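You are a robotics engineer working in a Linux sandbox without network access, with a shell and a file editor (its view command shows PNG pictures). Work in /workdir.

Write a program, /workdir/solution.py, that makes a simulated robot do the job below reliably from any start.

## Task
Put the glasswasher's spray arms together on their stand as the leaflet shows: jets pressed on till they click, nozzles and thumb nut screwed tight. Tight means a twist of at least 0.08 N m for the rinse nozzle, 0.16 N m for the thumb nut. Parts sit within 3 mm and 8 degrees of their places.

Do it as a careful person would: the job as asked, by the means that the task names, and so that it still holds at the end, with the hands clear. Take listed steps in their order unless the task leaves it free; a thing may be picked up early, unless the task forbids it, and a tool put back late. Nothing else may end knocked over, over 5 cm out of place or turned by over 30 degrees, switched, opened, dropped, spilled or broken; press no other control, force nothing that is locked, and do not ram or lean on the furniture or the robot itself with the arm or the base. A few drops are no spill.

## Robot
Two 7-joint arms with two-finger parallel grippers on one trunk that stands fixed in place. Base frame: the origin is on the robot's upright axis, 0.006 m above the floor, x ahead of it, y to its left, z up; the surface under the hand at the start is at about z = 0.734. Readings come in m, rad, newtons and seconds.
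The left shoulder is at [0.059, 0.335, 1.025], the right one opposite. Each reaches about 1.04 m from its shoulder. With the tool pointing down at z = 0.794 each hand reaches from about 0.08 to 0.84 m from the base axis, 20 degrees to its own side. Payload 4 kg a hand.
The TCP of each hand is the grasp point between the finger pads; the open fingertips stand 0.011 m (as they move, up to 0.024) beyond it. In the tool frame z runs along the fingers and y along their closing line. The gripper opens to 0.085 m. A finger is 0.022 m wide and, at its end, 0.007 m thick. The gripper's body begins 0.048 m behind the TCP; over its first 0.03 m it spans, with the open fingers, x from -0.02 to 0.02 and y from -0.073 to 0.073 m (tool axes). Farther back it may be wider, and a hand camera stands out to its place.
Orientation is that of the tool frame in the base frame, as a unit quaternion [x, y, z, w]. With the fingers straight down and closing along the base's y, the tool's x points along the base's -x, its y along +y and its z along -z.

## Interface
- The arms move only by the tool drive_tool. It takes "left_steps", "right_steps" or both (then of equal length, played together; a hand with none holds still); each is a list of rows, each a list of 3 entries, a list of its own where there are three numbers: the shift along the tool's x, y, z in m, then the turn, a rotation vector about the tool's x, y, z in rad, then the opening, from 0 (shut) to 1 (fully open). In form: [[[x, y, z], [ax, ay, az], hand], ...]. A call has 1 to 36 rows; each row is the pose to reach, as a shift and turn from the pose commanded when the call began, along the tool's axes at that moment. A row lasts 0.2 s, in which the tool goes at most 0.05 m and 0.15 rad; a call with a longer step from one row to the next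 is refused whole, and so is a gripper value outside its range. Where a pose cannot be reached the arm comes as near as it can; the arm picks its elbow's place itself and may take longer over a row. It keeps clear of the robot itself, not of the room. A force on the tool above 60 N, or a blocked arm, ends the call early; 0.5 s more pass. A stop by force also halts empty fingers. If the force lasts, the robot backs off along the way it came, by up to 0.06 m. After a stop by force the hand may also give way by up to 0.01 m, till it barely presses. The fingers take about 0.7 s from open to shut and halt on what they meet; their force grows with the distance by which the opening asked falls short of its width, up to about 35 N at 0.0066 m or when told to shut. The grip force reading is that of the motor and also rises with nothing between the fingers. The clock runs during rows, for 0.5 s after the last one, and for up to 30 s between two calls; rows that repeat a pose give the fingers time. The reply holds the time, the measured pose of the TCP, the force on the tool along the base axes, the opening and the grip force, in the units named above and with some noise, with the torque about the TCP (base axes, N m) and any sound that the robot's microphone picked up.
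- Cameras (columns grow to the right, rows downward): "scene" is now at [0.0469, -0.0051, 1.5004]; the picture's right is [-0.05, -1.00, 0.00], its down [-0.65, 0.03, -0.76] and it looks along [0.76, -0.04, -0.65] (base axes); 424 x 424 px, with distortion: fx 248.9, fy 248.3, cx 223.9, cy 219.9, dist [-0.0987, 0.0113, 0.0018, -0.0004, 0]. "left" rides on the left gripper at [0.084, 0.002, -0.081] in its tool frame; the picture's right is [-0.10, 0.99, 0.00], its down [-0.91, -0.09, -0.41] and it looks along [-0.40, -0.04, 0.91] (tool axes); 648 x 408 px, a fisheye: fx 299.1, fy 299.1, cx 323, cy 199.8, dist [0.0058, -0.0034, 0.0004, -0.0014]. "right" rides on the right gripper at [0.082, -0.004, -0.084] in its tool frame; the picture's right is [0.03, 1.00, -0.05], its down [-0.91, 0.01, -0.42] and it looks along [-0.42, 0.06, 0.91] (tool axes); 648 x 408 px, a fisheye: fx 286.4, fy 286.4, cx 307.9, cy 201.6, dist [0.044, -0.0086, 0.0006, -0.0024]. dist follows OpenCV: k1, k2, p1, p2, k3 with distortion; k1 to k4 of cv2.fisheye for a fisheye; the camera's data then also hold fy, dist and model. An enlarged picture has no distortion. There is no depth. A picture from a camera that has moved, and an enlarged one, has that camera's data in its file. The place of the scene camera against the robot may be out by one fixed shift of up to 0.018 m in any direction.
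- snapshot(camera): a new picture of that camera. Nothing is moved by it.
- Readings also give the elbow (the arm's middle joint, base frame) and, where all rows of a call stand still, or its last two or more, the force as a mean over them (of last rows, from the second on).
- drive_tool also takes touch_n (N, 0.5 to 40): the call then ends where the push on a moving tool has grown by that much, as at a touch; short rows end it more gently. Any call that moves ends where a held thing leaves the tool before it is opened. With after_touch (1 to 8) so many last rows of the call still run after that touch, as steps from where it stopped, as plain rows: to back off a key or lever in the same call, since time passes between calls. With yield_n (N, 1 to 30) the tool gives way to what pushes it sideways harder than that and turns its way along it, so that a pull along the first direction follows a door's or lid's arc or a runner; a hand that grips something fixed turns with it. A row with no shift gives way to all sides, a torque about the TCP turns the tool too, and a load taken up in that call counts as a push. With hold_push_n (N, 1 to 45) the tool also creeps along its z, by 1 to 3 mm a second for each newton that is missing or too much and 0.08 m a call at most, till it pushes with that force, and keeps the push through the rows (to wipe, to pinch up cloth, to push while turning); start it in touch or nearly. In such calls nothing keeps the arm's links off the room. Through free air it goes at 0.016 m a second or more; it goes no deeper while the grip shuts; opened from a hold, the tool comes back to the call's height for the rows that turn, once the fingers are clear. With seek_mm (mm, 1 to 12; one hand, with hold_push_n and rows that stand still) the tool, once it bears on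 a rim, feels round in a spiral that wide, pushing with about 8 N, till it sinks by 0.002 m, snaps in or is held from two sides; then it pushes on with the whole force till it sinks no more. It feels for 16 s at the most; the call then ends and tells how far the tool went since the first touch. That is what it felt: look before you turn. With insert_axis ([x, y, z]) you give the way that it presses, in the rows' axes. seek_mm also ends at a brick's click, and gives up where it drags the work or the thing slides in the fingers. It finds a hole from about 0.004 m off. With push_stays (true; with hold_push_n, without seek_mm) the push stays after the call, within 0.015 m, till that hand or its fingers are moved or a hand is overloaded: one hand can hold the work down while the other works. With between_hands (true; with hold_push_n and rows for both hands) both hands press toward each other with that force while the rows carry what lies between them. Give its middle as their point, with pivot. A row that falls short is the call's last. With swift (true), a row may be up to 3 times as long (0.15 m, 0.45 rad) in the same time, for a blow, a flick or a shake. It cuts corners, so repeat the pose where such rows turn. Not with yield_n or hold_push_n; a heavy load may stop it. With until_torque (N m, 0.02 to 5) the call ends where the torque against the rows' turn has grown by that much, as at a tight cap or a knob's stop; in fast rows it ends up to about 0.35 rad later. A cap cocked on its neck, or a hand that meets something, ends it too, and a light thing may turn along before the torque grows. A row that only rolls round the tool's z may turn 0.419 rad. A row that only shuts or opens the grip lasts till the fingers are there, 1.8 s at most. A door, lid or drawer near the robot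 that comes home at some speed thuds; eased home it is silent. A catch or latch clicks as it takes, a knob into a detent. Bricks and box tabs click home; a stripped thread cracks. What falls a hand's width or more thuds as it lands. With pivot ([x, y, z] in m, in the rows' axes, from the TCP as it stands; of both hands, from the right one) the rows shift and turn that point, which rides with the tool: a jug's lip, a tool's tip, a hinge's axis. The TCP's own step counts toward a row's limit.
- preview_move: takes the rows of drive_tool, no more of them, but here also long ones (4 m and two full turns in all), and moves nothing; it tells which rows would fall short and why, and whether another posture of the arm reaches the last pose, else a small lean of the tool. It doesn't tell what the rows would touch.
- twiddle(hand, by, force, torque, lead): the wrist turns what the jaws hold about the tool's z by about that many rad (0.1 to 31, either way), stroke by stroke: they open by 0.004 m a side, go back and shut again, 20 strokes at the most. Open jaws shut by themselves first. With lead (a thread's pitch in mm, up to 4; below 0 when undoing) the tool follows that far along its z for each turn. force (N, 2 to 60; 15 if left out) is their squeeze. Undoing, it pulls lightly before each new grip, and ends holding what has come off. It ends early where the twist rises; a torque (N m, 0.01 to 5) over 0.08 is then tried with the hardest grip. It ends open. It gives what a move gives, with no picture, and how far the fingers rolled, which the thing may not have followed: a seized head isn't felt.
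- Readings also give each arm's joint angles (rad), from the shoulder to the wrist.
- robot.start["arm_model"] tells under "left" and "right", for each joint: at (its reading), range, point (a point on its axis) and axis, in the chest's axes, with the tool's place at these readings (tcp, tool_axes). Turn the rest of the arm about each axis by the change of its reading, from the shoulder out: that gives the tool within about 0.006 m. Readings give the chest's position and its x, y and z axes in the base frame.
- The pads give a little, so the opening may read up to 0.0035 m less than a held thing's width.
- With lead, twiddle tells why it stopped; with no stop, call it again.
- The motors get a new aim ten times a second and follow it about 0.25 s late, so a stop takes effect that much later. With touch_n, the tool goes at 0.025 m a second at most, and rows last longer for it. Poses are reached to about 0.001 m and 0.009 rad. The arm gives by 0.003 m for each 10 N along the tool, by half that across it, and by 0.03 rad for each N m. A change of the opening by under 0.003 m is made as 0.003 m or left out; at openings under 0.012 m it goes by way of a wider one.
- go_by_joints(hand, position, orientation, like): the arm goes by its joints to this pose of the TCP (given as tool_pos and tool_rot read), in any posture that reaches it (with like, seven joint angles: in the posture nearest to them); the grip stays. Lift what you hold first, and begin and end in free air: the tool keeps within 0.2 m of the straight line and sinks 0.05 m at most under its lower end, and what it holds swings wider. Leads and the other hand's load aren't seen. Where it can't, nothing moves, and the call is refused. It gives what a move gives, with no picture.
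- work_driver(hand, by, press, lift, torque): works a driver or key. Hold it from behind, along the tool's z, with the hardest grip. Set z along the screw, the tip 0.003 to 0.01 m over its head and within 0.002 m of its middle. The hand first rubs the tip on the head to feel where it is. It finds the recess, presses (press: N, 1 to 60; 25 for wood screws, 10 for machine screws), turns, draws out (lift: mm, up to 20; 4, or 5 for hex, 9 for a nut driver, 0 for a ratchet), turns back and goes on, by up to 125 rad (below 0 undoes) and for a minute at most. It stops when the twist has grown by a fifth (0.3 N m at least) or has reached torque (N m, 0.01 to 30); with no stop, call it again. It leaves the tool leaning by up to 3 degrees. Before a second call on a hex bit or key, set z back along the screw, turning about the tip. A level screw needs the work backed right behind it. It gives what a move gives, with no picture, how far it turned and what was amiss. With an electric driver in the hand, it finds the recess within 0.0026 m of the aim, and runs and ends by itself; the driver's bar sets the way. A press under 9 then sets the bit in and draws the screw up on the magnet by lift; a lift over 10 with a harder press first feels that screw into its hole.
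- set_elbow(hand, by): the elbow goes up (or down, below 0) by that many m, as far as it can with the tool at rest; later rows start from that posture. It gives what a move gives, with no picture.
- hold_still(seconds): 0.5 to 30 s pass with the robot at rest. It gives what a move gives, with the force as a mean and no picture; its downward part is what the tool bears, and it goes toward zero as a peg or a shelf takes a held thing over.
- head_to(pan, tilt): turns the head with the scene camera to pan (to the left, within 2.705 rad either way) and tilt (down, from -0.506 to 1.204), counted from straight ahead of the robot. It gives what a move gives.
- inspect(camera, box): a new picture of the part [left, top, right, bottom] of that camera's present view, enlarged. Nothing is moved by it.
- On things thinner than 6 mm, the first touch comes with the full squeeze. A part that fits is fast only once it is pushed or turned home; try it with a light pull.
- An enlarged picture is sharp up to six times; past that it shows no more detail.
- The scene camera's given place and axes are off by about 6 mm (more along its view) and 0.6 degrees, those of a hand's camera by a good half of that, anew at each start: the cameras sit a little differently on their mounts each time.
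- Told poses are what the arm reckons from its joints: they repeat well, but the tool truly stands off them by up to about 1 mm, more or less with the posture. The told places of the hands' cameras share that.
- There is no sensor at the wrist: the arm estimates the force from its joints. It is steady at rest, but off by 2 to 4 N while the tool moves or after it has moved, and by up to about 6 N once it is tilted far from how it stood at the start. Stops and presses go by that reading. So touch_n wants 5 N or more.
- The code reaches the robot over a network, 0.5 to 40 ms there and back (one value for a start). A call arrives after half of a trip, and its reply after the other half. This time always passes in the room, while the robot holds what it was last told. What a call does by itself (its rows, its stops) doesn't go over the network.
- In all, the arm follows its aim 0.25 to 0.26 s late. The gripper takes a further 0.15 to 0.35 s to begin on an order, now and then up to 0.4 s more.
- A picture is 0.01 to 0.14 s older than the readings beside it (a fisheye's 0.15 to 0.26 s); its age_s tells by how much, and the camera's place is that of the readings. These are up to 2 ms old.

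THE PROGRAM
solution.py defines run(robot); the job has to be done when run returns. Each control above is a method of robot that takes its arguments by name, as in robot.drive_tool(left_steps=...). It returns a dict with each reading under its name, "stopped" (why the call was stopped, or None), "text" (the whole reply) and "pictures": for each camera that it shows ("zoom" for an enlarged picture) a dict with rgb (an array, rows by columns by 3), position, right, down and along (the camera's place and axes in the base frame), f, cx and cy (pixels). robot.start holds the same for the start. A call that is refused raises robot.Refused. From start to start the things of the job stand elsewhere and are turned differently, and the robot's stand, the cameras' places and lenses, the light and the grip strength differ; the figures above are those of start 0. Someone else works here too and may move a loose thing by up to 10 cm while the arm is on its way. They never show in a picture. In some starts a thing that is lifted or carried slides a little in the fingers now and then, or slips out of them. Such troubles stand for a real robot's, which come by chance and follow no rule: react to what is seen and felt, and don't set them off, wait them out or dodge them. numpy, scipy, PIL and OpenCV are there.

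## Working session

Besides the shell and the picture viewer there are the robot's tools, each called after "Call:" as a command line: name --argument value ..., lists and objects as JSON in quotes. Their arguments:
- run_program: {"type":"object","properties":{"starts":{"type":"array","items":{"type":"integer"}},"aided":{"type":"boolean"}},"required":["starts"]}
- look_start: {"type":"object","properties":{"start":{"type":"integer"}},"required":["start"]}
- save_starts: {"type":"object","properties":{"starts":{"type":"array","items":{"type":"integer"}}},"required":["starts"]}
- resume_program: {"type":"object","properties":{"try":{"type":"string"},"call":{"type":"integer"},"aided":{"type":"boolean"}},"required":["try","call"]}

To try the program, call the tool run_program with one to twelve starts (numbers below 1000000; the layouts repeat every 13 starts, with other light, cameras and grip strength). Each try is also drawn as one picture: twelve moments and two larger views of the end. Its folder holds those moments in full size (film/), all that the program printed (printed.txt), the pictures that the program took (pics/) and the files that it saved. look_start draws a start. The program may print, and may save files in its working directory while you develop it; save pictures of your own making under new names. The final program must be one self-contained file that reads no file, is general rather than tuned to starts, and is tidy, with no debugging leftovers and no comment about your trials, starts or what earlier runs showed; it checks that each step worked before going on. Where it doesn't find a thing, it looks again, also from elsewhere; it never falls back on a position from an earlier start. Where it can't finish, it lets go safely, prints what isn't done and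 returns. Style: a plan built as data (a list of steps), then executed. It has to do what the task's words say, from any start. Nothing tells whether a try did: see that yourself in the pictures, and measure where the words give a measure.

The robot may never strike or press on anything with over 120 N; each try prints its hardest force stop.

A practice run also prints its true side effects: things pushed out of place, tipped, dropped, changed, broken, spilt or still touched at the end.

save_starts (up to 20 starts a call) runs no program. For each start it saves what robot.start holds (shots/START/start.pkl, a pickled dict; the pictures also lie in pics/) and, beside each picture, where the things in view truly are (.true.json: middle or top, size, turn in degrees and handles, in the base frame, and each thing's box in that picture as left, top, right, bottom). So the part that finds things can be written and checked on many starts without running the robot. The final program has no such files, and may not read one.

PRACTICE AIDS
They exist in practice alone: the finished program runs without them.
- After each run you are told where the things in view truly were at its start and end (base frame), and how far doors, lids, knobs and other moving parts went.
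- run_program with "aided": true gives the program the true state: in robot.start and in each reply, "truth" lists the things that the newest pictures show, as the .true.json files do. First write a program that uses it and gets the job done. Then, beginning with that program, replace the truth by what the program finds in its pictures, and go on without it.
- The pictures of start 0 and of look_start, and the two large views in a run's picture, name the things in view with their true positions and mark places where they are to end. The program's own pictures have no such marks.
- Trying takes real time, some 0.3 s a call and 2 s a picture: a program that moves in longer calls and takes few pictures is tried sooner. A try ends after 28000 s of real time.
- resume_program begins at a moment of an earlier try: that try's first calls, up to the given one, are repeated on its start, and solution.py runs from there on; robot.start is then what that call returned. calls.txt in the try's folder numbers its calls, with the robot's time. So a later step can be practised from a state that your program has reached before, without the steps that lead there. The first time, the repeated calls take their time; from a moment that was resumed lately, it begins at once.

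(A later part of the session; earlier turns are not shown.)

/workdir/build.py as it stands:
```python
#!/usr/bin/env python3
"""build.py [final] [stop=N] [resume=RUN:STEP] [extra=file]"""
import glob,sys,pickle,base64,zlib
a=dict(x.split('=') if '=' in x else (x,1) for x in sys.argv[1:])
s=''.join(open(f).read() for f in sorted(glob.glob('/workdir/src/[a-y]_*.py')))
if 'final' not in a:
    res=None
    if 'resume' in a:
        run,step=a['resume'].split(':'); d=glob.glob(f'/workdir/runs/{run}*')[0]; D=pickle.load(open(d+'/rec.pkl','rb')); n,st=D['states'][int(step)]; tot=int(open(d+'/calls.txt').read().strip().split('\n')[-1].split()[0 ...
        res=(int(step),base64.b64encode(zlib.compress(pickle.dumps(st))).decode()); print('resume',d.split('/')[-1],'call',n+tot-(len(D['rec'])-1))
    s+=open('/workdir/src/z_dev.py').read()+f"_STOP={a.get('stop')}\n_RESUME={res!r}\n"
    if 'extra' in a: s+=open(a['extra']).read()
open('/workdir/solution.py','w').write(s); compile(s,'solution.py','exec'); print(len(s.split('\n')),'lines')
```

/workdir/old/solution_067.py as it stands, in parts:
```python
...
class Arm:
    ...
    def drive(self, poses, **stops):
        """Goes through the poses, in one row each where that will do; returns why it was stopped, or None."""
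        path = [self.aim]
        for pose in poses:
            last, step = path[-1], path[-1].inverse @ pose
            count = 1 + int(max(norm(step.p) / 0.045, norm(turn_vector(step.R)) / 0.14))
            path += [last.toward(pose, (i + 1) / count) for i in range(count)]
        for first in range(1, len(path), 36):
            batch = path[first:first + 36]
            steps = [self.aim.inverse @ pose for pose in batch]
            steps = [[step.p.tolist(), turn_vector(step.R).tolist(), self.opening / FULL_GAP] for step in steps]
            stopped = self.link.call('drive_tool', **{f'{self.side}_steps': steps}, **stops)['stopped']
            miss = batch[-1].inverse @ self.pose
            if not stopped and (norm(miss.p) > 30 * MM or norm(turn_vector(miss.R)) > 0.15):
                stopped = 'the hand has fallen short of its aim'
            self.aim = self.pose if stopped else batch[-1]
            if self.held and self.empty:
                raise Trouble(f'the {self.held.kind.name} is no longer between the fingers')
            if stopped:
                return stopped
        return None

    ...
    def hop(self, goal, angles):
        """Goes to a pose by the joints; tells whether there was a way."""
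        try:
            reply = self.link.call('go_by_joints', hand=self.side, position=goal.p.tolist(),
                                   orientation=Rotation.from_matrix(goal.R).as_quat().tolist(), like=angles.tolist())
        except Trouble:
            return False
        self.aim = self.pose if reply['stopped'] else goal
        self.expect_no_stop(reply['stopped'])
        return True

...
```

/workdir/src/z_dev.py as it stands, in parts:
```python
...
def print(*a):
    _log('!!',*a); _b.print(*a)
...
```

Call:
run_program --starts '[88,89,90,91,92,93,94,95,96,97,98,99]'

```text
start 88: the program ran to its end; ended at 1150 s after 535 calls; force stops 0; side effects: none; picture: runs/067_start88/film.png
truly, at the start (base frame, m): spindle stand middle [0.606, -0.483, 0.811], turned -96.0 degrees; bearing bush middle [0.306, -0.553, 0.755], turned 7.0 degrees; wash arm middle [0.854, -0.155, 0.761], turned 166.0 degrees; spacer sleeve middle [0.48, -0.628, 0.763], turned -60.0 degrees; rinse arm middle [0.327, -0.739, 0.759], turned 153.0 degrees; bearing bush middle [0.445, -0.697, 0.755], turned 103.0 degrees; wash jet middle [0.726, -0.238, 0.757], turned -38.0 degrees; wash jet middle [0.75, -0.185, 0.757], turned -94.0 degrees; wash jet middle [0.347, -0.657, 0.757], turned 39.0 degrees; wash jet middle [0.385, -0.593, 0.757], turned 41.0 degrees; rinse nozzle middle [0.869, -0.226, 0.758], turned 95.0 degrees; thumb nut middle [0.302, -0.613, 0.758], turned -35.0 degrees; parts tray middle [0.381, -0.679, 0.751], turned -122.0 degrees; glasswasher arm set leaflet middle [0.678, -0.811, 0.877], turned -133.0 degrees; parts tray middle [0.811, -0.2, 0.751], turned -120.0 degrees
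truly, at the end (base frame, m): spindle stand middle [0.606, -0.484, 0.811], turned -96.0 degrees; bearing bush middle [0.606, -0.483, 0.857], turned 29.0 degrees; wash arm middle [0.606, -0.484, 0.791], turned 82.0 degrees; spacer sleeve middle [0.606, -0.484, 0.816], turned 23.0 degrees; rinse arm middle [0.606, -0.484, 0.842], turned 175.0 degrees; bearing bush middle [0.606, -0.484, 0.771], turned 128.0 degrees; wash jet middle [0.615, -0.421, 0.806], turned -89.0 degrees; wash jet middle [0.622, -0.368, 0.806], turned -101.0 degrees; wash jet middle [0.597, -0.547, 0.806], turned 105.0 degrees; wash jet middle [0.59, -0.6, 0.806], turned 47.0 degrees; rinse nozzle middle [0.698, -0.492, 0.855], turned -136.0 degrees; rinse nozzle middle [0.514, -0.476, 0.855], turned 59.0 degrees; thumb nut middle [0.606, -0.484, 0.875], turned 18.0 degrees; parts tray middle [0.381, -0.679, 0.751], turned -122.0 degrees
The spray arms are assembled.

start 89: the program ran to its end; ended at 1307 s after 615 calls; force stops 0; side effects: none; picture: runs/067_start89/film.png
truly, at the start (base frame, m): spindle stand middle [0.707, -0.096, 0.811], turned -95.0 degrees; bearing bush middle [0.519, -0.38, 0.755], turned -100.0 degrees; wash arm middle [0.699, 0.233, 0.761], turned -20.0 degrees; spacer sleeve middle [0.681, -0.335, 0.763], turned -3.0 degrees; rinse arm middle [0.625, -0.508, 0.759], turned -177.0 degrees; bearing bush middle [0.671, -0.412, 0.755], turned 157.0 degrees; wash jet middle [0.742, 0.149, 0.757], turned 22.0 degrees; wash jet middle [0.667, 0.169, 0.757], turned 156.0 degrees; wash jet middle [0.633, -0.415, 0.757], turned -41.0 degrees; wash jet middle [0.657, 0.092, 0.757], turned 106.0 degrees; rinse nozzle middle [0.609, -0.331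, 0.758], turned -129.0 degrees; rinse nozzle middle [0.767, 0.048, 0.758], turned 165.0 degrees; thumb nut middle [0.539, -0.425, 0.758], turned 59.0 degrees; parts tray middle [0.635, -0.435, 0.751], turned -86.0 degrees; parts tray middle [0.711, 0.158, 0.751], turned -93.0 degrees
truly, at the end (base frame, m): spindle stand middle [0.707, -0.096, 0.811], turned -95.0 degrees; bearing bush middle [0.707, -0.096, 0.772], turned 0.0 degrees; wash arm middle [0.706, -0.096, 0.792], turned -94.0 degrees; spacer sleeve middle [0.707, -0.096, 0.817], turned -2.0 degrees; rinse arm middle [0.706, -0.096, 0.843], turned 173.0 degrees; bearing bush middle [0.707, -0.095, 0.859], turned -160.0 degrees; wash jet middle [0.715, 0.022, 0.806], turned 15.0 degrees; wash jet middle [0.711, -0.032, 0.806], turned 131.0 degrees; wash jet middle [0.698, -0.215, 0.806], turned -76.0 degrees; wash jet middle [0.702, -0.16, 0.806], turned 95.0 degrees; rinse nozzle middle [0.799, -0.107, 0.856], turned 5.0 degrees; rinse nozzle middle [0.613, -0.085, 0.856], turned -77.0 degrees; thumb nut middle [0.707, -0.096, 0.877], turned -66.0 degrees; parts tray middle [0.635, -0.435, 0.751], turned -86.0 degrees
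The spray arms are assembled.

start 90: the program ran to its end; ended at 1249 s after 601 calls; force stops 0; side effects: none; picture: runs/067_start90/film.png
truly, at the start (base frame, m): spindle stand middle [0.72, -0.136, 0.804], turned -116.0 degrees; bearing bush middle [0.558, -0.362, 0.747], turned 103.0 degrees; wash arm middle [0.7, 0.218, 0.754], turned -167.0 degrees; spacer sleeve middle [0.757, -0.324, 0.755], turned -144.0 degrees; rinse arm middle [0.624, -0.499, 0.751], turned -3.0 degrees; bearing bush middle [0.713, -0.409, 0.747], turned -29.0 degrees; wash jet middle [0.646, -0.326, 0.749], turned 116.0 degrees; wash jet middle [0.663, 0.111, 0.749], turned 62.0 degrees; wash jet middle [0.628, -0.38, 0.749], turned 15.0 degrees; wash jet middle [0.784, 0.042, 0.749], turned 170.0 degrees; rinse nozzle middle [0.784, 0.143, 0.751], turned -112.0 degrees; rinse nozzle middle [0.693, 0.068, 0.751], turned -49.0 degrees; thumb nut middle [0.545, -0.303, 0.75], turned 155.0 degrees; parts tray middle [0.663, -0.407, 0.743], turned -103.0 degrees; parts tray middle [0.728, 0.136, 0.743], turned -88.0 degrees
truly, at the end (base frame, m): spindle stand middle [0.72, -0.136, 0.804], turned -116.0 degrees; bearing bush middle [0.72, -0.136, 0.764], turned 151.0 degrees; wash arm middle [0.72, -0.135, 0.785], turned -118.0 degrees; spacer sleeve middle [0.72, -0.136, 0.81], turned -119.0 degrees; rinse arm middle [0.72, -0.136, 0.836], turned -27.0 degrees; bearing bush middle [0.72, -0.136, 0.852], turned -24.0 degrees; wash jet middle [0.75, -0.078, 0.799], turned 147.0 degrees; wash jet middle [0.689, -0.193, 0.799], turned 40.0 degrees; wash jet middle [0.777, -0.03, 0.799], turned 19.0 degrees; wash jet middle [0.663, -0.241, 0.799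], turned 145.0 degrees; rinse nozzle middle [0.635, -0.094, 0.85], turned 126.0 degrees; rinse nozzle middle [0.804, -0.179, 0.85], turned -180.0 degrees; thumb nut middle [0.72, -0.136, 0.87], turned 146.0 degrees; parts tray middle [0.663, -0.407, 0.743], turned -103.0 degrees
The spray arms are assembled.

start 91: the program ran to its end; ended at 1311 s after 628 calls; force stops 0; side effects: none; picture: runs/067_start91/film.png
truly, at the start (base frame, m): spindle stand middle [0.729, -0.066, 0.806], turned -69.0 degrees; bearing bush middle [0.573, -0.329, 0.745], turned -89.0 degrees; wash arm middle [0.743, 0.354, 0.752], turned -10.0 degrees; spacer sleeve middle [0.745, -0.362, 0.754], turned 157.0 degrees; rinse arm middle [0.677, -0.484, 0.749], turned -16.0 degrees; bearing bush middle [0.548, -0.384, 0.745], turned 11.0 degrees; wash jet middle [0.791, 0.259, 0.747], turned 75.0 degrees; wash jet middle [0.689, 0.273, 0.747], turned -137.0 degrees; wash jet middle [0.675, 0.203, 0.747], turned 87.0 degrees; wash jet middle [0.776, 0.179, 0.747], turned 176.0 degrees; rinse nozzle middle [0.655, -0.344, 0.749], turned 145.0 degrees; rinse nozzle middle [0.633, -0.388, 0.749], turned -6.0 degrees; thumb nut middle [0.718, -0.422, 0.748], turned -159.0 degrees
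truly, at the end (base frame, m): spindle stand middle [0.729, -0.066, 0.806], turned -69.0 degrees; bearing bush middle [0.729, -0.067, 0.763], turned -19.0 degrees; wash arm middle [0.729, -0.067, 0.785], turned -70.0 degrees; spacer sleeve middle [0.729, -0.066, 0.812], turned -169.0 degrees; rinse arm middle [0.729, -0.067, 0.84], turned 21.0 degrees; bearing bush middle [0.729, -0.066, 0.857], turned 30.0 degrees; wash jet middle [0.687, 0.054, 0.801], turned 5.0 degrees; wash jet middle [0.753, -0.132, 0.801], turned -178.0 degrees; wash jet middle [0.772, -0.187, 0.801], turned 33.0 degrees; wash jet middle [0.706, -0.002, 0.801], turned 142.0 degrees; rinse nozzle middle [0.635, -0.102, 0.854], turned 152.0 degrees; rinse nozzle middle [0.824, -0.031, 0.854], turned 15.0 degrees; thumb nut middle [0.729, -0.066, 0.876], turned 169.0 degrees
click on jet 2: the jet is not where it was seen
The spray arms are assembled.

start 92: the program ran to its end; ended at 1283 s after 620 calls; force stops 0; side effects: none; picture: runs/067_start92/film.png
truly, at the start (base frame, m): spindle stand middle [0.724, -0.079, 0.812], turned -85.0 degrees; bearing bush middle [0.556, -0.307, 0.759], turned 52.0 degrees; wash arm middle [0.679, 0.3, 0.765], turned 169.0 degrees; spacer sleeve middle [0.727, -0.329, 0.767], turned -76.0 degrees; rinse arm middle [0.694, -0.472, 0.763], turned -172.0 degrees; bearing bush middle [0.554, -0.382, 0.759], turned -163.0 degrees; wash jet middle [0.763, 0.207, 0.761], turned -121.0 degrees; wash jet middle [0.671, -0.36, 0.761], turned -62.0 degrees; wash jet middle [0.648, 0.17, 0.761], turned 170.0 degrees; wash jet middle [0.758, 0.141, 0.761], turned 121.0 degrees; rinse nozzle middle [0.658, -0.294, 0.762], turned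 -162.0 degrees; rinse nozzle middle [0.633, 0.232, 0.762], turned -63.0 degrees; thumb nut middle [0.717, -0.388, 0.762], turned -127.0 degrees; parts tray middle [0.68, -0.388, 0.756], turned -84.0 degrees; parts tray middle [0.694, 0.234, 0.756], turned -94.0 degrees
truly, at the end (base frame, m): spindle stand middle [0.723, -0.079, 0.812], turned -85.0 degrees; bearing bush middle [0.723, -0.079, 0.856], turned -3.0 degrees; wash arm middle [0.723, -0.079, 0.794], turned 97.0 degrees; spacer sleeve middle [0.724, -0.08, 0.817], turned -48.0 degrees; rinse arm middle [0.723, -0.079, 0.841], turned -177.0 degrees; bearing bush middle [0.723, -0.079, 0.775], turned -144.0 degrees; wash jet middle [0.716, -0.02, 0.807], turned -133.0 degrees; wash jet middle [0.738, -0.189, 0.807], turned -85.0 degrees; wash jet middle [0.731, -0.139, 0.807], turned 97.0 degrees; wash jet middle [0.709, 0.031, 0.807], turned 126.0 degrees; rinse nozzle middle [0.636, -0.084, 0.854], turned 12.0 degrees; rinse nozzle middle [0.811, -0.075, 0.854], turned 14.0 degrees; thumb nut middle [0.723, -0.079, 0.873], turned -157.0 degrees
click on jet 2: the jet is not where it was seen
The spray arms are assembled.

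start 93: the program ran to its end; ended at 1304 s after 616 calls; force stops 0; side effects: none; picture: runs/067_start93/film.png
truly, at the start (base frame, m): spindle stand middle [0.699, -0.029, 0.809], turned -96.0 degrees; bearing bush middle [0.786, -0.261, 0.751], turned 75.0 degrees; wash arm middle [0.677, 0.295, 0.758], turned -180.0 degrees; spacer sleeve middle [0.78, -0.196, 0.759], turned 161.0 degrees; rinse arm middle [0.757, -0.384, 0.755], turned -162.0 degrees; bearing bush middle [0.644, -0.327, 0.751], turned 173.0 degrees; wash jet middle [0.732, 0.211, 0.753], turned -114.0 degrees; wash jet middle [0.664, 0.201, 0.753], turned -167.0 degrees; wash jet middle [0.658, 0.124, 0.753], turned 74.0 degrees; wash jet middle [0.755, 0.113, 0.753], turned -55.0 degrees; rinse nozzle middle [0.693, -0.198, 0.755], turned 6.0 degrees; rinse nozzle middle [0.719, -0.267, 0.755], turned 52.0 degrees; thumb nut middle [0.614, -0.203, 0.754], turned 109.0 degrees; parts tray middle [0.694, 0.22, 0.747], turned -94.0 degrees; parts tray middle [0.753, -0.29, 0.747], turned -79.0 degrees
truly, at the end (base frame, m): spindle stand middle [0.699, -0.029, 0.809], turned -96.0 degrees; bearing bush middle [0.699, -0.029, 0.858], turned 99.0 degrees; wash arm middle [0.699, -0.029, 0.789], turned 82.0 degrees; spacer sleeve middle [0.699, -0.029, 0.815], turned 171.0 degrees; rinse arm middle [0.699, -0.029, 0.842], turned 175.0 degrees; bearing bush middle [0.699, -0.029, 0.768], turned -158.0 degrees; wash jet middle [0.708, 0.036, 0.804], turned -137.0 degrees; wash jet middle [0.682, -0.151, 0.804], turned 170.0 degrees; wash jet middle [0.69, -0.095, 0.804], turned -12.0 degrees; wash jet middle [0.716, 0.092, 0.804], turned -90.0 degrees; rinse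 nozzle middle [0.603, -0.02, 0.856], turned -82.0 degrees; rinse nozzle middle [0.796, -0.038, 0.856], turned 53.0 degrees; thumb nut middle [0.699, -0.029, 0.877], turned 81.0 degrees
The spray arms are assembled.

start 94: the program ran to its end; ended at 1313 s after 626 calls; force stops 0; side effects: none; picture: runs/067_start94/film.png
truly, at the start (base frame, m): spindle stand middle [0.726, -0.132, 0.816], turned -104.0 degrees; bearing bush middle [0.763, -0.37, 0.758], turned -75.0 degrees; wash arm middle [0.699, 0.249, 0.764], turned -158.0 degrees; spacer sleeve middle [0.751, -0.295, 0.766], turned -79.0 degrees; rinse arm middle [0.685, -0.453, 0.762], turned -163.0 degrees; bearing bush middle [0.572, -0.381, 0.758], turned 18.0 degrees; wash jet middle [0.754, 0.162, 0.76], turned -138.0 degrees; wash jet middle [0.641, 0.174, 0.76], turned 94.0 degrees; wash jet middle [0.66, -0.29, 0.76], turned -46.0 degrees; wash jet middle [0.783, 0.104, 0.76], turned -23.0 degrees; rinse nozzle middle [0.683, 0.087, 0.761], turned -134.0 degrees; rinse nozzle middle [0.654, -0.38, 0.761], turned 88.0 degrees; thumb nut middle [0.56, -0.328, 0.761], turned 61.0 degrees; parts tray middle [0.704, 0.187, 0.753], turned -87.0 degrees; parts tray middle [0.687, -0.391, 0.753], turned -88.0 degrees
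truly, at the end (base frame, m): spindle stand middle [0.726, -0.132, 0.816], turned -104.0 degrees; bearing bush middle [0.726, -0.132, 0.865], turned -56.0 degrees; wash arm middle [0.726, -0.132, 0.796], turned -103.0 degrees; spacer sleeve middle [0.726, -0.132, 0.822], turned -46.0 degrees; rinse arm middle [0.726, -0.132, 0.849], turned 166.0 degrees; bearing bush middle [0.726, -0.133, 0.775], turned 77.0 degrees; wash jet middle [0.711, -0.197, 0.811], turned -136.0 degrees; wash jet middle [0.741, -0.067, 0.811], turned 82.0 degrees; wash jet middle [0.754, -0.013, 0.811], turned -44.0 degrees; wash jet middle [0.699, -0.252, 0.811], turned -53.0 degrees; rinse nozzle middle [0.632, -0.108, 0.863], turned 31.0 degrees; rinse nozzle middle [0.82, -0.156, 0.863], turned -121.0 degrees; thumb nut middle [0.726, -0.132, 0.884], turned 8.0 degrees
The spray arms are assembled.

start 95: the program ran to its end; ended at 1235 s after 573 calls; force stops 0; side effects: none; picture: runs/067_start95/film.png
truly, at the start (base frame, m): spindle stand middle [0.687, -0.054, 0.795], turned -105.0 degrees; bearing bush middle [0.606, -0.309, 0.741], turned -108.0 degrees; wash arm middle [0.651, 0.363, 0.747], turned 168.0 degrees; spacer sleeve middle [0.782, -0.233, 0.748], turned -94.0 degrees; rinse arm middle [0.696, -0.418, 0.745], turned -172.0 degrees; bearing bush middle [0.79, -0.322, 0.741], turned 117.0 degrees; wash jet middle [0.729, 0.288, 0.743], turned 176.0 degrees; wash jet middle [0.644, 0.277, 0.743], turned -27.0 degrees; wash jet middle [0.704, -0.23, 0.743], turned 47.0 degrees; wash jet middle [0.651, 0.243, 0.743], turned 158.0 degrees; rinse nozzle middle [0.702, -0.318, 0.744], turned -124.0 degrees; rinse nozzle middle [0.755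, 0.237, 0.744], turned -82.0 degrees; thumb nut middle [0.596, -0.231, 0.744], turned -4.0 degrees; parts tray middle [0.672, 0.312, 0.737], turned -81.0 degrees; parts tray middle [0.719, -0.333, 0.737], turned -92.0 degrees
truly, at the end (base frame, m): spindle stand middle [0.687, -0.054, 0.795], turned -105.0 degrees; bearing bush middle [0.687, -0.054, 0.757], turned -93.0 degrees; wash arm middle [0.687, -0.054, 0.776], turned 77.0 degrees; spacer sleeve middle [0.687, -0.054, 0.801], turned -119.0 degrees; rinse arm middle [0.687, -0.054, 0.825], turned 166.0 degrees; bearing bush middle [0.687, -0.054, 0.841], turned 131.0 degrees; wash jet middle [0.701, 0.006, 0.79], turned 129.0 degrees; wash jet middle [0.66, -0.165, 0.79], turned -14.0 degrees; wash jet middle [0.713, 0.057, 0.79], turned 137.0 degrees; wash jet middle [0.672, -0.114, 0.79], turned 173.0 degrees; rinse nozzle middle [0.775, -0.075, 0.838], turned -9.0 degrees; rinse nozzle middle [0.599, -0.033, 0.838], turned 22.0 degrees; thumb nut middle [0.687, -0.054, 0.858], turned 152.0 degrees; parts tray middle [0.672, 0.312, 0.737], turned -81.0 degrees
The spray arms are assembled.

start 96: the program ran to its end; ended at 1380 s after 673 calls; force stops 0; side effects: none; picture: runs/067_start96/film.png
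truly, at the start (base frame, m): spindle stand middle [0.715, 0.01, 0.815], turned -116.0 degrees; bearing bush middle [0.744, -0.304, 0.76], turned -177.0 degrees; wash arm middle [0.693, 0.401, 0.766], turned -179.0 degrees; spacer sleeve middle [0.743, -0.249, 0.768], turned -36.0 degrees; rinse arm middle [0.671, -0.402, 0.764], turned 179.0 degrees; bearing bush middle [0.593, -0.321, 0.76], turned 163.0 degrees; wash jet middle [0.766, 0.305, 0.762], turned -108.0 degrees; wash jet middle [0.668, 0.269, 0.762], turned 126.0 degrees; wash jet middle [0.648, 0.228, 0.762], turned 131.0 degrees; wash jet middle [0.661, -0.328, 0.762], turned 23.0 degrees; rinse nozzle middle [0.681, -0.227, 0.764], turned -7.0 degrees; rinse nozzle middle [0.758, 0.2, 0.764], turned -11.0 degrees; thumb nut middle [0.57, -0.215, 0.763], turned -39.0 degrees; parts tray middle [0.692, -0.314, 0.757], turned -92.0 degrees; parts tray middle [0.699, 0.314, 0.757], turned -88.0 degrees
truly, at the end (base frame, m): spindle stand middle [0.714, 0.01, 0.815], turned -116.0 degrees; bearing bush middle [0.715, 0.01, 0.862], turned -160.0 degrees; wash arm middle [0.715, 0.01, 0.796], turned -117.0 degrees; spacer sleeve middle [0.715, 0.01, 0.821], turned 3.0 degrees; rinse arm middle [0.715, 0.01, 0.846], turned 155.0 degrees; bearing bush middle [0.714, 0.01, 0.776], turned -147.0 degrees; wash jet middle [0.662, -0.093, 0.81], turned -165.0 degrees; wash jet middle [0.743, 0.066, 0.81], turned 71.0 degrees; wash jet middle [0.767, 0.114, 0.81], turned 135.0 degrees; wash jet middle [0.686, -0.046, 0.81], turned 29.0 degrees; rinse nozzle middle [0.798, -0.029, 0.859], turned 10.0 degrees; rinse nozzle middle [0.631, 0.049, 0.859], turned 64.0 degrees; thumb nut middle [0.714, 0.01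, 0.879], turned 35.0 degrees
put on the upper bush: the bush is not where it was seen
The spray arms are assembled.

start 97: the program ran to its end; ended at 341 s after 212 calls; force stops 0; side effects: none; picture: runs/067_start97/film.png
truly, at the start (base frame, m): spindle stand middle [0.721, -0.096, 0.812], turned -104.0 degrees; bearing bush middle [0.608, -0.265, 0.755], turned 136.0 degrees; wash arm middle [0.745, 0.321, 0.761], turned 177.0 degrees; spacer sleeve middle [0.779, -0.279, 0.763], turned 143.0 degrees; rinse arm middle [0.702, -0.455, 0.759], turned -17.0 degrees; bearing bush middle [0.574, -0.344, 0.755], turned 22.0 degrees; wash jet middle [0.776, 0.183, 0.757], turned 38.0 degrees; wash jet middle [0.68, 0.204, 0.757], turned 150.0 degrees; wash jet middle [0.648, 0.143, 0.757], turned -47.0 degrees; wash jet middle [0.79, 0.132, 0.757], turned -93.0 degrees; rinse nozzle middle [0.652, -0.301, 0.758], turned 34.0 degrees; rinse nozzle middle [0.667, -0.366, 0.758], turned -19.0 degrees; thumb nut middle [0.734, -0.371, 0.758], turned 137.0 degrees; parts tray middle [0.695, -0.382, 0.751], turned -97.0 degrees; parts tray middle [0.731, 0.22, 0.751], turned -101.0 degrees
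truly, at the end (base frame, m): spindle stand middle [0.721, -0.096, 0.812], turned -104.0 degrees; bearing bush middle [0.608, -0.265, 0.755], turned 136.0 degrees; wash arm middle [0.745, 0.321, 0.761], turned 177.0 degrees; spacer sleeve middle [0.779, -0.279, 0.763], turned 143.0 degrees; rinse arm middle [0.702, -0.455, 0.759], turned -17.0 degrees; bearing bush middle [0.553, -0.43, 0.755], turned 25.0 degrees; wash jet middle [0.776, 0.183, 0.757], turned 38.0 degrees; wash jet middle [0.68, 0.204, 0.757], turned 150.0 degrees; wash jet middle [0.648, 0.143, 0.757], turned -47.0 degrees; wash jet middle [0.79, 0.132, 0.757], turned -93.0 degrees; rinse nozzle middle [0.652, -0.301, 0.758], turned 34.0 degrees; rinse nozzle middle [0.667, -0.366, 0.758], turned -19.0 degrees; thumb nut middle [0.734, -0.371, 0.758], turned 137.0 degrees
put on the lower bush: the bush is not where it was seen
put on the lower bush: the right arm was stopped: stopped in row 3 (right hand): the arm was blocked (upper arm on something outside); the commanded pose is now the measured one
put on the lower bush: the right arm was stopped: stopped in row 3 (right hand): the arm was blocked (upper arm on something outside); the commanded pose is now the measured one
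put on the lower bush: the right arm was stopped: stopped in row 3 (right hand): the arm was blocked (upper arm on something outside); the commanded pose is now the measured one
put on the lower bush: the right arm was stopped: stopped in row 3 (right hand): the arm was blocked (upper arm on something outside); the commanded pose is now the measured one
put on the lower bush: the right arm was stopped: stopped in row 3 (right hand): the arm was blocked (upper arm on something outside); the commanded pose is now the measured one
put on the lower bush: the right arm was stopped: stopped in row 3 (right hand): the arm was blocked (upper arm on something outside); the commanded pose is now the measured one
Not done: put on the lower bush; put on the wash arm; click on jet 1; click on jet 2; click on jet 3; click on jet 4; put on the sleeve; put on the rinse arm; put on nozzle 1; put on nozzle 2; screw nozzle 1 tight; screw nozzle 2 tight; put on the upper bush; put on the thumb nut; screw the thumb nut tight; set the arms as the leaflet shows

start 98: the program ran to its end; ended at 1528 s after 732 calls; force stops 0; side effects: none; picture: runs/067_start98/film.png
truly, at the start (base frame, m): spindle stand middle [0.725, -0.052, 0.813], turned -127.0 degrees; bearing bush middle [0.593, -0.318, 0.752], turned 69.0 degrees; wash arm middle [0.654, 0.292, 0.759], turned 14.0 degrees; spacer sleeve middle [0.749, -0.329, 0.761], turned 24.0 degrees; rinse arm middle [0.706, -0.442, 0.756], turned -170.0 degrees; bearing bush middle [0.613, -0.408, 0.752], turned 134.0 degrees; wash jet middle [0.751, 0.182, 0.754], turned -77.0 degrees; wash jet middle [0.637, 0.196, 0.754], turned 175.0 degrees; wash jet middle [0.67, 0.144, 0.754], turned -168.0 degrees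; wash jet middle [0.752, 0.136, 0.754], turned 82.0 degrees; rinse nozzle middle [0.657, -0.314, 0.756], turned -36.0 degrees; rinse nozzle middle [0.673, -0.393, 0.756], turned -6.0 degrees; thumb nut middle [0.755, -0.387, 0.755], turned -107.0 degrees; parts tray middle [0.684, 0.206, 0.748], turned -71.0 degrees; parts tray middle [0.711, -0.389, 0.748], turned -87.0 degrees
truly, at the end (base frame, m): spindle stand middle [0.725, -0.052, 0.813], turned -127.0 degrees; bearing bush middle [0.726, -0.052, 0.77], turned 76.0 degrees; wash arm middle [0.725, -0.052, 0.792], turned 52.0 degrees; spacer sleeve middle [0.725, -0.052, 0.82], turned 64.0 degrees; rinse arm middle [0.725, -0.053, 0.847], turned 143.0 degrees; bearing bush middle [0.726, -0.052, 0.865], turned 157.0 degrees; wash jet middle [0.768, 0.003, 0.808], turned -112.0 degrees; wash jet middle [0.804, 0.05, 0.808], turned 136.0 degrees; wash jet middle [0.683, -0.106, 0.808], turned -158.0 degrees; wash jet middle [0.646, -0.153, 0.808], turned 32.0 degrees; rinse nozzle middle [0.807, -0.114, 0.862], turned -28.0 degrees; rinse nozzle middle [0.644, 0.009, 0.862], turned 63.0 degrees; thumb nut middle [0.725, -0.052, 0.884], turned 55.0 degrees
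The spray arms are assembled.

start 99: the program ran to its end; ended at 1201 s after 575 calls; force stops 0; side effects: none; picture: runs/067_start99/film.png
truly, at the start (base frame, m): spindle stand middle [0.632, -0.458, 0.816], turned -121.0 degrees; bearing bush middle [0.326, -0.554, 0.76], turned 180.0 degrees; wash arm middle [0.834, -0.162, 0.766], turned 146.0 degrees; spacer sleeve middle [0.446, -0.627, 0.768], turned 122.0 degrees; rinse arm middle [0.318, -0.724, 0.764], turned 162.0 degrees; bearing bush middle [0.405, -0.698, 0.76], turned 115.0 degrees; wash jet middle [0.348, -0.643, 0.762], turned 55.0 degrees; wash jet middle [0.377, -0.572, 0.762], turned -118.0 degrees; rinse nozzle middle [0.68, -0.254, 0.763], turned 3.0 degrees; rinse nozzle middle [0.748, -0.17, 0.763], turned 153.0 degrees; thumb nut middle [0.281, -0.606, 0.763], turned -39.0 degrees; parts tray middle [0.375, -0.667, 0.756], turned -125.0 degrees; glasswasher arm set leaflet middle [0.682, -0.808, 0.882], turned -126.0 degrees
truly, at the end (base frame, m): spindle stand middle [0.632, -0.458, 0.816], turned -121.0 degrees; bearing bush middle [0.632, -0.458, 0.862], turned -135.0 degrees; wash arm middle [0.632, -0.458, 0.797], turned -122.0 degrees; spacer sleeve middle [0.632, -0.458, 0.821], turned 159.0 degrees; rinse arm middle [0.632, -0.458, 0.847], turned 150.0 degrees; bearing bush middle [0.631, -0.458, 0.777], turned 129.0 degrees; wash jet middle [0.569, -0.557, 0.811], turned -103.0 degrees; wash jet middle [0.694, -0.359, 0.811], turned 99.0 degrees; wash jet middle [0.666, -0.404, 0.811], turned -89.0 degrees; wash jet middle [0.598, -0.511, 0.811], turned -140.0 degrees; rinse nozzle middle [0.712, -0.505, 0.86], turned -89.0 degrees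; rinse nozzle middle [0.552, -0.412, 0.86], turned 90.0 degrees; thumb nut middle [0.632, -0.458, 0.88], turned 167.0 degrees; parts tray middle [0.375, -0.667, 0.756], turned -125.0 degrees
The spray arms are assembled.
```

```bash
cd /workdir; R=runs/067_start97; sed -n 88,212p $R/calls.txt | tr '\n' ';' | sed 's/drive_tool/d/g; s/go_by_joints/J/g; s/inspect/i/g; s/ s / /g'; ls $R $R/film
```

```text
88 143.3 J;89 146.1 J;90 147.4 d;91 147.4 snapshot;92 147.4 i;93 149.4 i;94 149.5 i;95 149.6 i;96 150.9 i;97 153.7 J;98 156.8 J;99 158.1 d;100 158.1 i;101 163.8 J;102 167.1 d;103 168.6 d;104 168.6 i;105 170.0 d;106 172.1 d;107 176.3 J;108 177.7 d;109 179.0 d;110 179.0 i;111 181.0 J;112 182.3 d;113 182.3 snapshot;114 182.3 i;115 186.5 i;116 186.6 i;117 186.7 i;118 186.7 i;119 191.2 d;120 192.4 J;121 193.8 J;122 195.1 J;123 196.3 J;124 197.4 J;125 199.7 d;126 201.7 d;127 204.8 J;128 206.1 d;129 206.1 i;130 208.2 J;131 209.5 d;132 209.5 snapshot;133 209.5 i;134 213.8 i;135 213.9 i;136 218.3 d;137 219.5 J;138 220.9 J;139 222.2 J;140 223.4 J;141 224.4 J;142 225.9 d;143 228.1 d;144 231.2 J;145 232.5 d;146 232.5 i;147 234.5 J;148 235.8 d;149 235.8 snapshot;150 235.8 i;151 239.9 i;152 240.0 i;153 244.4 d;154 245.6 J;155 247.0 J;156 248.3 J;157 249.5 J;158 250.6 J;159 252.8 d;160 255.0 d;161 258.1 J;162 259.4 d;163 259.4 i;164 261.4 J;165 262.7 d;166 262.7 snapshot;167 262.7 i;168 266.8 i;169 266.9 i;170 271.4 d;171 272.6 J;172 274.0 J;173 275.2 J;174 276.4 J;175 277.6 J;176 279.9 d;177 282.1 d;178 285.1 J;179 286.5 d;180 286.5 i;181 288.3 J;182 289.7 d;183 289.7 snapshot;184 289.7 i;185 293.9 i;186 294.0 i;187 298.4 d;188 299.6 J;189 301.0 J;190 302.3 J;191 303.5 J;192 304.6 J;193 306.8 d;194 308.9 d;195 312.0 J;196 313.3 d;197 313.3 i;198 316.0 J;199 318.0 d;200 318.0 snapshot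;201 318.1 i;202 322.4 i;203 322.5 i;204 326.9 d;205 328.1 J;206 329.5 J;207 330.8 J;208 332.0 J;209 333.1 J;210 335.5 d;211 337.4 d;212 340.6 J;runs/067_start97:
calls.txt
film
film.png
pics
printed.txt
solution.py

runs/067_start97/film:
00_0s.png
01_16s.png
02_38s.png
03_56s.png
04_82s.png
05_102s.png
06_134s.png
07_164s.png
08_208s.png
09_244s.png
10_305s.png
11_341s.png
```

View /workdir/runs/067_start97/film.png

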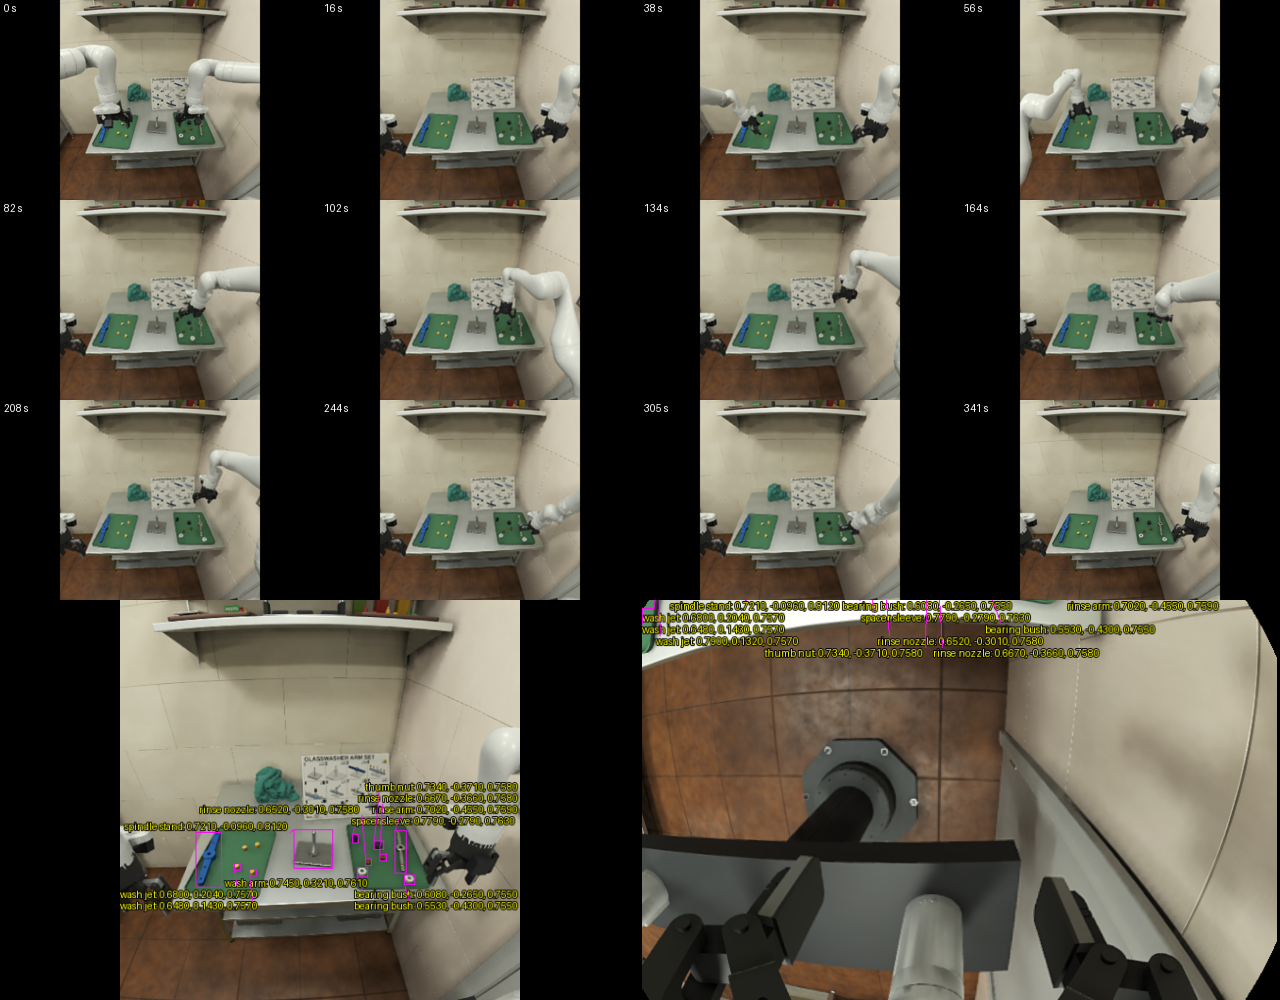

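```bash
cd /workdir && cat > tmp/att2.py <<'E'
ATTEMPTS=1
E
./build.py stop=5 extra=tmp/att2.py
```

```text
2490 lines
```

Call:
resume_program --try "067_start97" --call 212 --aided true

```text
start 97: the program ran to its end; ended at 549 s after 131 calls; force stops 0; side effects: none; picture: runs/068_start97/film.png
truly, at the start (base frame, m): spindle stand middle [0.721, -0.096, 0.812], turned -104.0 degrees; bearing bush middle [0.608, -0.265, 0.755], turned 136.0 degrees; wash arm middle [0.745, 0.321, 0.761], turned 177.0 degrees; spacer sleeve middle [0.779, -0.279, 0.763], turned 143.0 degrees; rinse arm middle [0.702, -0.455, 0.759], turned -17.0 degrees; bearing bush middle [0.574, -0.344, 0.755], turned 22.0 degrees; wash jet middle [0.776, 0.183, 0.757], turned 38.0 degrees; wash jet middle [0.68, 0.204, 0.757], turned 150.0 degrees; wash jet middle [0.648, 0.143, 0.757], turned -47.0 degrees; wash jet middle [0.79, 0.132, 0.757], turned -93.0 degrees; rinse nozzle middle [0.652, -0.301, 0.758], turned 34.0 degrees; rinse nozzle middle [0.667, -0.366, 0.758], turned -19.0 degrees; thumb nut middle [0.734, -0.371, 0.758], turned 137.0 degrees; parts tray middle [0.695, -0.382, 0.751], turned -97.0 degrees; parts tray middle [0.731, 0.22, 0.751], turned -101.0 degrees
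truly, at the end (base frame, m): spindle stand middle [0.721, -0.096, 0.812], turned -104.0 degrees; bearing bush middle [0.608, -0.265, 0.755], turned 136.0 degrees; wash arm middle [0.745, 0.321, 0.761], turned 177.0 degrees; spacer sleeve middle [0.779, -0.279, 0.763], turned 143.0 degrees; rinse arm middle [0.702, -0.455, 0.759], turned -17.0 degrees; bearing bush middle [0.722, -0.096, 0.772], turned 42.0 degrees; wash jet middle [0.776, 0.183, 0.757], turned 38.0 degrees; wash jet middle [0.68, 0.204, 0.757], turned 150.0 degrees; wash jet middle [0.648, 0.143, 0.757], turned -47.0 degrees; wash jet middle [0.79, 0.132, 0.757], turned -93.0 degrees; rinse nozzle middle [0.652, -0.301, 0.758], turned 34.0 degrees; rinse nozzle middle [0.667, -0.366, 0.758], turned -19.0 degrees; thumb nut middle [0.734, -0.371, 0.758], turned 137.0 degrees; parts tray middle [0.695, -0.382, 0.751], turned -97.0 degrees
```

```bash
cd /workdir && sed -n '/^== 4/,$p' runs/068_start97/log.txt | cut -c1-170 | head -32; cat > solution.py <<'E'
def run(robot):
    print({k: v for k, v in robot.start.items() if k.startswith('right') or k == 'stopped'})
E
```

```text
== 4 put on the lower bush  (call 100, t 485, cpu 18, wall 143)
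    choose_grasp 7.6 right lean 0.66->0.66 at [-9 0 28] twist 0.94->-0.03 stretch 0.461->0.503 tilt 0.0->0.0
    choose_grasp 7.1 right lean 0.54->0.54 at [-8 0 29] twist 0.20->-0.03 stretch 0.341->0.536 tilt 0.0->0.0
 #101 go_by r n=0 t=490 p=[544.5 -430.3 963.9] F=[1 1 1] gap=85.1 q3=0.13 q4=2.04 q7=0.7 ey=-0.36   
 #102 drive r n=8 t=492 p=[544.0 -430.2 891.9] F=[-1 2 2] gap=85.1 q3=-0.18 q4=2.14 q7=1.0 ey=-0.40   
 #103 go_by r n=0 t=493 p=[544.3 -430.2 891.2] F=[-0 2 2] gap=85.1 q3=-0.10 q4=2.14 q7=1.2 ey=-0.40   
 #104 go_by r n=0 t=494 p=[544.3 -430.2 891.2] F=[-1 3 1] gap=85.1 q3=0.02 q4=2.15 q7=1.3 ey=-0.38   
 #105 go_by r n=0 t=495 p=[543.8 -430.3 891.6] F=[-0 2 1] gap=85.1 q3=0.20 q4=2.15 q7=1.4 ey=-0.36   
 #106 drive r n=7 t=497 p=[544.3 -430.5 804.9] F=[0 2 2] gap=85.1 q3=0.30 q4=2.22 q7=2.4 ey=-0.36   
 #107 drive r n=2 t=499 p=[544.3 -430.4 805.0] F=[0 2 2] gap=44.6 q3=0.30 q4=2.22 q7=2.4 ey=-0.36   
 #108 inspect [223, 205, 369, 351]
      search check_loose [0.90 0.90]
    check_loose bush err[0.7 1.6 -0.1] tilt 0.0/0
 #109 drive r n=3 t=500 p=[545.9 -427.9 800.6] F=[0 1 2] gap=44.6 q3=0.32 q4=2.22 q7=2.4 ey=-0.35   
 #110 drive r n=9 t=503 p=[546.2 -428.2 776.1] F=[1 2 2] gap=44.6 q3=0.38 q4=2.22 q7=2.4 ey=-0.34 {'touch_n': 8}  
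 #111 drive r n=2 t=504 p=[546.1 -428.5 776.7] F=[0 0 1] gap=31.7 q3=0.39 q4=2.23 q7=2.4 ey=-0.34   
 #112 drive r n=4 t=506 p=[546.0 -429.0 796.5] F=[-1 2 -0] gap=31.7 q3=0.36 q4=2.22 q7=2.4 ey=-0.35   
 #113 drive r n=23 t=511 p=[670.7 -168.4 909.9] F=[0 0 0] gap=31.4 q3=-0.65 q4=1.67 q7=2.4 ey=-0.38   
 #114 go_by r n=0 t=512 p=[670.6 -168.8 910.8] F=[0 1 2] gap=31.4 q3=-0.53 q4=1.68 q7=2.5 ey=-0.36   
 #115 drive r n=6 t=514 p=[694.2 -119.6 925.6] F=[-1 1 1] gap=31.4 q3=-0.56 q4=1.52 q7=2.5 ey=-0.34   
 #116 inspect [172, 128, 406, 362]
      search check_held [0.81 0.81 0.81 0.80]
    check_held 0.80 d[-0.2 0.4 0.2] r[-0.0 0.2 0.0] bush err[0.2 1.1 0.0] tilt 0.2/0
      search track [0.61 0.54]
    track [722.5 -95.0 743.9] 75.7 stand err[1.5 1.0 -0.5] yaw -0.3 tilt 0.0/0
 #117 drive r n=7 t=516 p=[675.7 -78.2 925.5] F=[0 1 2] gap=31.4 q3=-0.51 q4=1.53 q7=2.4 ey=-0.30   
 #118 inspect [218, 150, 428, 360]
      search check_held [0.82 0.82 0.82 0.81]
    check_held 0.81 d[-0.5 -0.0 -0.0] r[0.0 -0.0 -0.0] bush err[0.3 1.1 -0.1] tilt 0.1/0
    sight [722.1 -95.4 879.6] moved [-0.3 -0.4 0.4]
 #119 drive r n=7 t=518 p=[715.1 -97.3 920.1] F=[-1 2 0] gap=31.4 q3=-0.53 q4=1.42 q7=2.5 ey=-0.32   
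 #120 drive r n=2 t=519 p=[715.5 -97.1 913.9] F=[-1 2 0] gap=31.4 q3=-0.53 q4=1.43 q7=2.5 ey=-0.32   
```

Call:
resume_program --try "067_start97" --call 119

```text
start 97: the program ran to its end; ended at 191 s after 0 calls; force stops 0; side effects: none; picture: runs/069_start97/film.png
truly, at the start (base frame, m): spindle stand middle [0.721, -0.096, 0.812], turned -104.0 degrees; bearing bush middle [0.608, -0.265, 0.755], turned 136.0 degrees; wash arm middle [0.745, 0.321, 0.761], turned 177.0 degrees; spacer sleeve middle [0.779, -0.279, 0.763], turned 143.0 degrees; rinse arm middle [0.702, -0.455, 0.759], turned -17.0 degrees; bearing bush middle [0.574, -0.344, 0.755], turned 22.0 degrees; wash jet middle [0.776, 0.183, 0.757], turned 38.0 degrees; wash jet middle [0.68, 0.204, 0.757], turned 150.0 degrees; wash jet middle [0.648, 0.143, 0.757], turned -47.0 degrees; wash jet middle [0.79, 0.132, 0.757], turned -93.0 degrees; rinse nozzle middle [0.652, -0.301, 0.758], turned 34.0 degrees; rinse nozzle middle [0.667, -0.366, 0.758], turned -19.0 degrees; thumb nut middle [0.734, -0.371, 0.758], turned 137.0 degrees; parts tray middle [0.695, -0.382, 0.751], turned -97.0 degrees; parts tray middle [0.731, 0.22, 0.751], turned -101.0 degrees
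truly, at the end (base frame, m): spindle stand middle [0.721, -0.096, 0.812], turned -104.0 degrees; bearing bush middle [0.608, -0.265, 0.755], turned 136.0 degrees; wash arm middle [0.745, 0.321, 0.761], turned 177.0 degrees; spacer sleeve middle [0.779, -0.279, 0.763], turned 143.0 degrees; rinse arm middle [0.702, -0.455, 0.759], turned -17.0 degrees; bearing bush middle [0.553, -0.43, 0.755], turned 25.0 degrees; wash jet middle [0.776, 0.183, 0.757], turned 38.0 degrees; wash jet middle [0.68, 0.204, 0.757], turned 150.0 degrees; wash jet middle [0.648, 0.143, 0.757], turned -47.0 degrees; wash jet middle [0.79, 0.132, 0.757], turned -93.0 degrees; rinse nozzle middle [0.652, -0.301, 0.758], turned 34.0 degrees; rinse nozzle middle [0.667, -0.366, 0.758], turned -19.0 degrees; thumb nut middle [0.734, -0.371, 0.758], turned 137.0 degrees; parts tray middle [0.695, -0.382, 0.751], turned -97.0 degrees
{'stopped': None, 'right_tool_pos': [0.5607, -0.4223, 0.857], 'right_tool_rot': [0.97, -0.006, 0.244, 0.0], 'right_contact_force': [-0.3, 2.5, 2.0], 'right_ft_torque': [-0.28, 0.16, 0.01], 'right_finger_gap': 0.0851, 'right_gripper_force': 0.1, 'right_joint angles': [-0.4, 0.504, -0.194, 2.084, -0.251, 0.086, 0.483], 'right_elbow': [0.244, -0.4139, 1.3941], "right joints allow a turn about the tool's z of": [4.538, -4.189]}
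```

Call:
resume_program --try "067_start97" --call 125

```text
start 97: the program ran to its end; ended at 200 s after 0 calls; force stops 0; side effects: none; picture: runs/070_start97/film.png
truly, at the start (base frame, m): spindle stand middle [0.721, -0.096, 0.812], turned -104.0 degrees; bearing bush middle [0.608, -0.265, 0.755], turned 136.0 degrees; wash arm middle [0.745, 0.321, 0.761], turned 177.0 degrees; spacer sleeve middle [0.779, -0.279, 0.763], turned 143.0 degrees; rinse arm middle [0.702, -0.455, 0.759], turned -17.0 degrees; bearing bush middle [0.574, -0.344, 0.755], turned 22.0 degrees; wash jet middle [0.776, 0.183, 0.757], turned 38.0 degrees; wash jet middle [0.68, 0.204, 0.757], turned 150.0 degrees; wash jet middle [0.648, 0.143, 0.757], turned -47.0 degrees; wash jet middle [0.79, 0.132, 0.757], turned -93.0 degrees; rinse nozzle middle [0.652, -0.301, 0.758], turned 34.0 degrees; rinse nozzle middle [0.667, -0.366, 0.758], turned -19.0 degrees; thumb nut middle [0.734, -0.371, 0.758], turned 137.0 degrees; parts tray middle [0.695, -0.382, 0.751], turned -97.0 degrees; parts tray middle [0.731, 0.22, 0.751], turned -101.0 degrees
truly, at the end (base frame, m): spindle stand middle [0.721, -0.096, 0.812], turned -104.0 degrees; bearing bush middle [0.608, -0.265, 0.755], turned 136.0 degrees; wash arm middle [0.745, 0.321, 0.761], turned 177.0 degrees; spacer sleeve middle [0.779, -0.279, 0.763], turned 143.0 degrees; rinse arm middle [0.702, -0.455, 0.759], turned -17.0 degrees; bearing bush middle [0.553, -0.43, 0.755], turned 25.0 degrees; wash jet middle [0.68, 0.204, 0.757], turned 150.0 degrees; wash jet middle [0.648, 0.143, 0.757], turned -47.0 degrees; rinse nozzle middle [0.652, -0.301, 0.758], turned 34.0 degrees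; rinse nozzle middle [0.667, -0.366, 0.758], turned -19.0 degrees; thumb nut middle [0.734, -0.371, 0.758], turned 137.0 degrees; parts tray middle [0.695, -0.382, 0.751], turned -97.0 degrees
{'stopped': 'stopped in row 3 (right hand): the arm was blocked (upper arm on something outside); the commanded pose is now the measured one', 'right_tool_pos': [0.5518, -0.4243, 0.8377], 'right_tool_rot': [0.967, 0.003, 0.256, 0.009], 'right_contact_force': [0.8, 1.7, 1.1], 'right_ft_torque': [-0.19, 0.19, -0.01], 'right_finger_gap': 0.0851, 'right_gripper_force': 0.1, 'right_joint angles': [-0.578, 0.576, -0.431, 2.149, -1.124, -0.126, 1.426], 'right_elbow': [0.247, -0.4589, 1.3791], "right joints allow a turn about the tool's z of": [4.887, -4.189]}
```

Call:
save_starts --starts '[97]'

```text
shots/97: start.pkl, pics/000_scene.true.json, pics/000_right.true.json, pics/000_left.true.json
```

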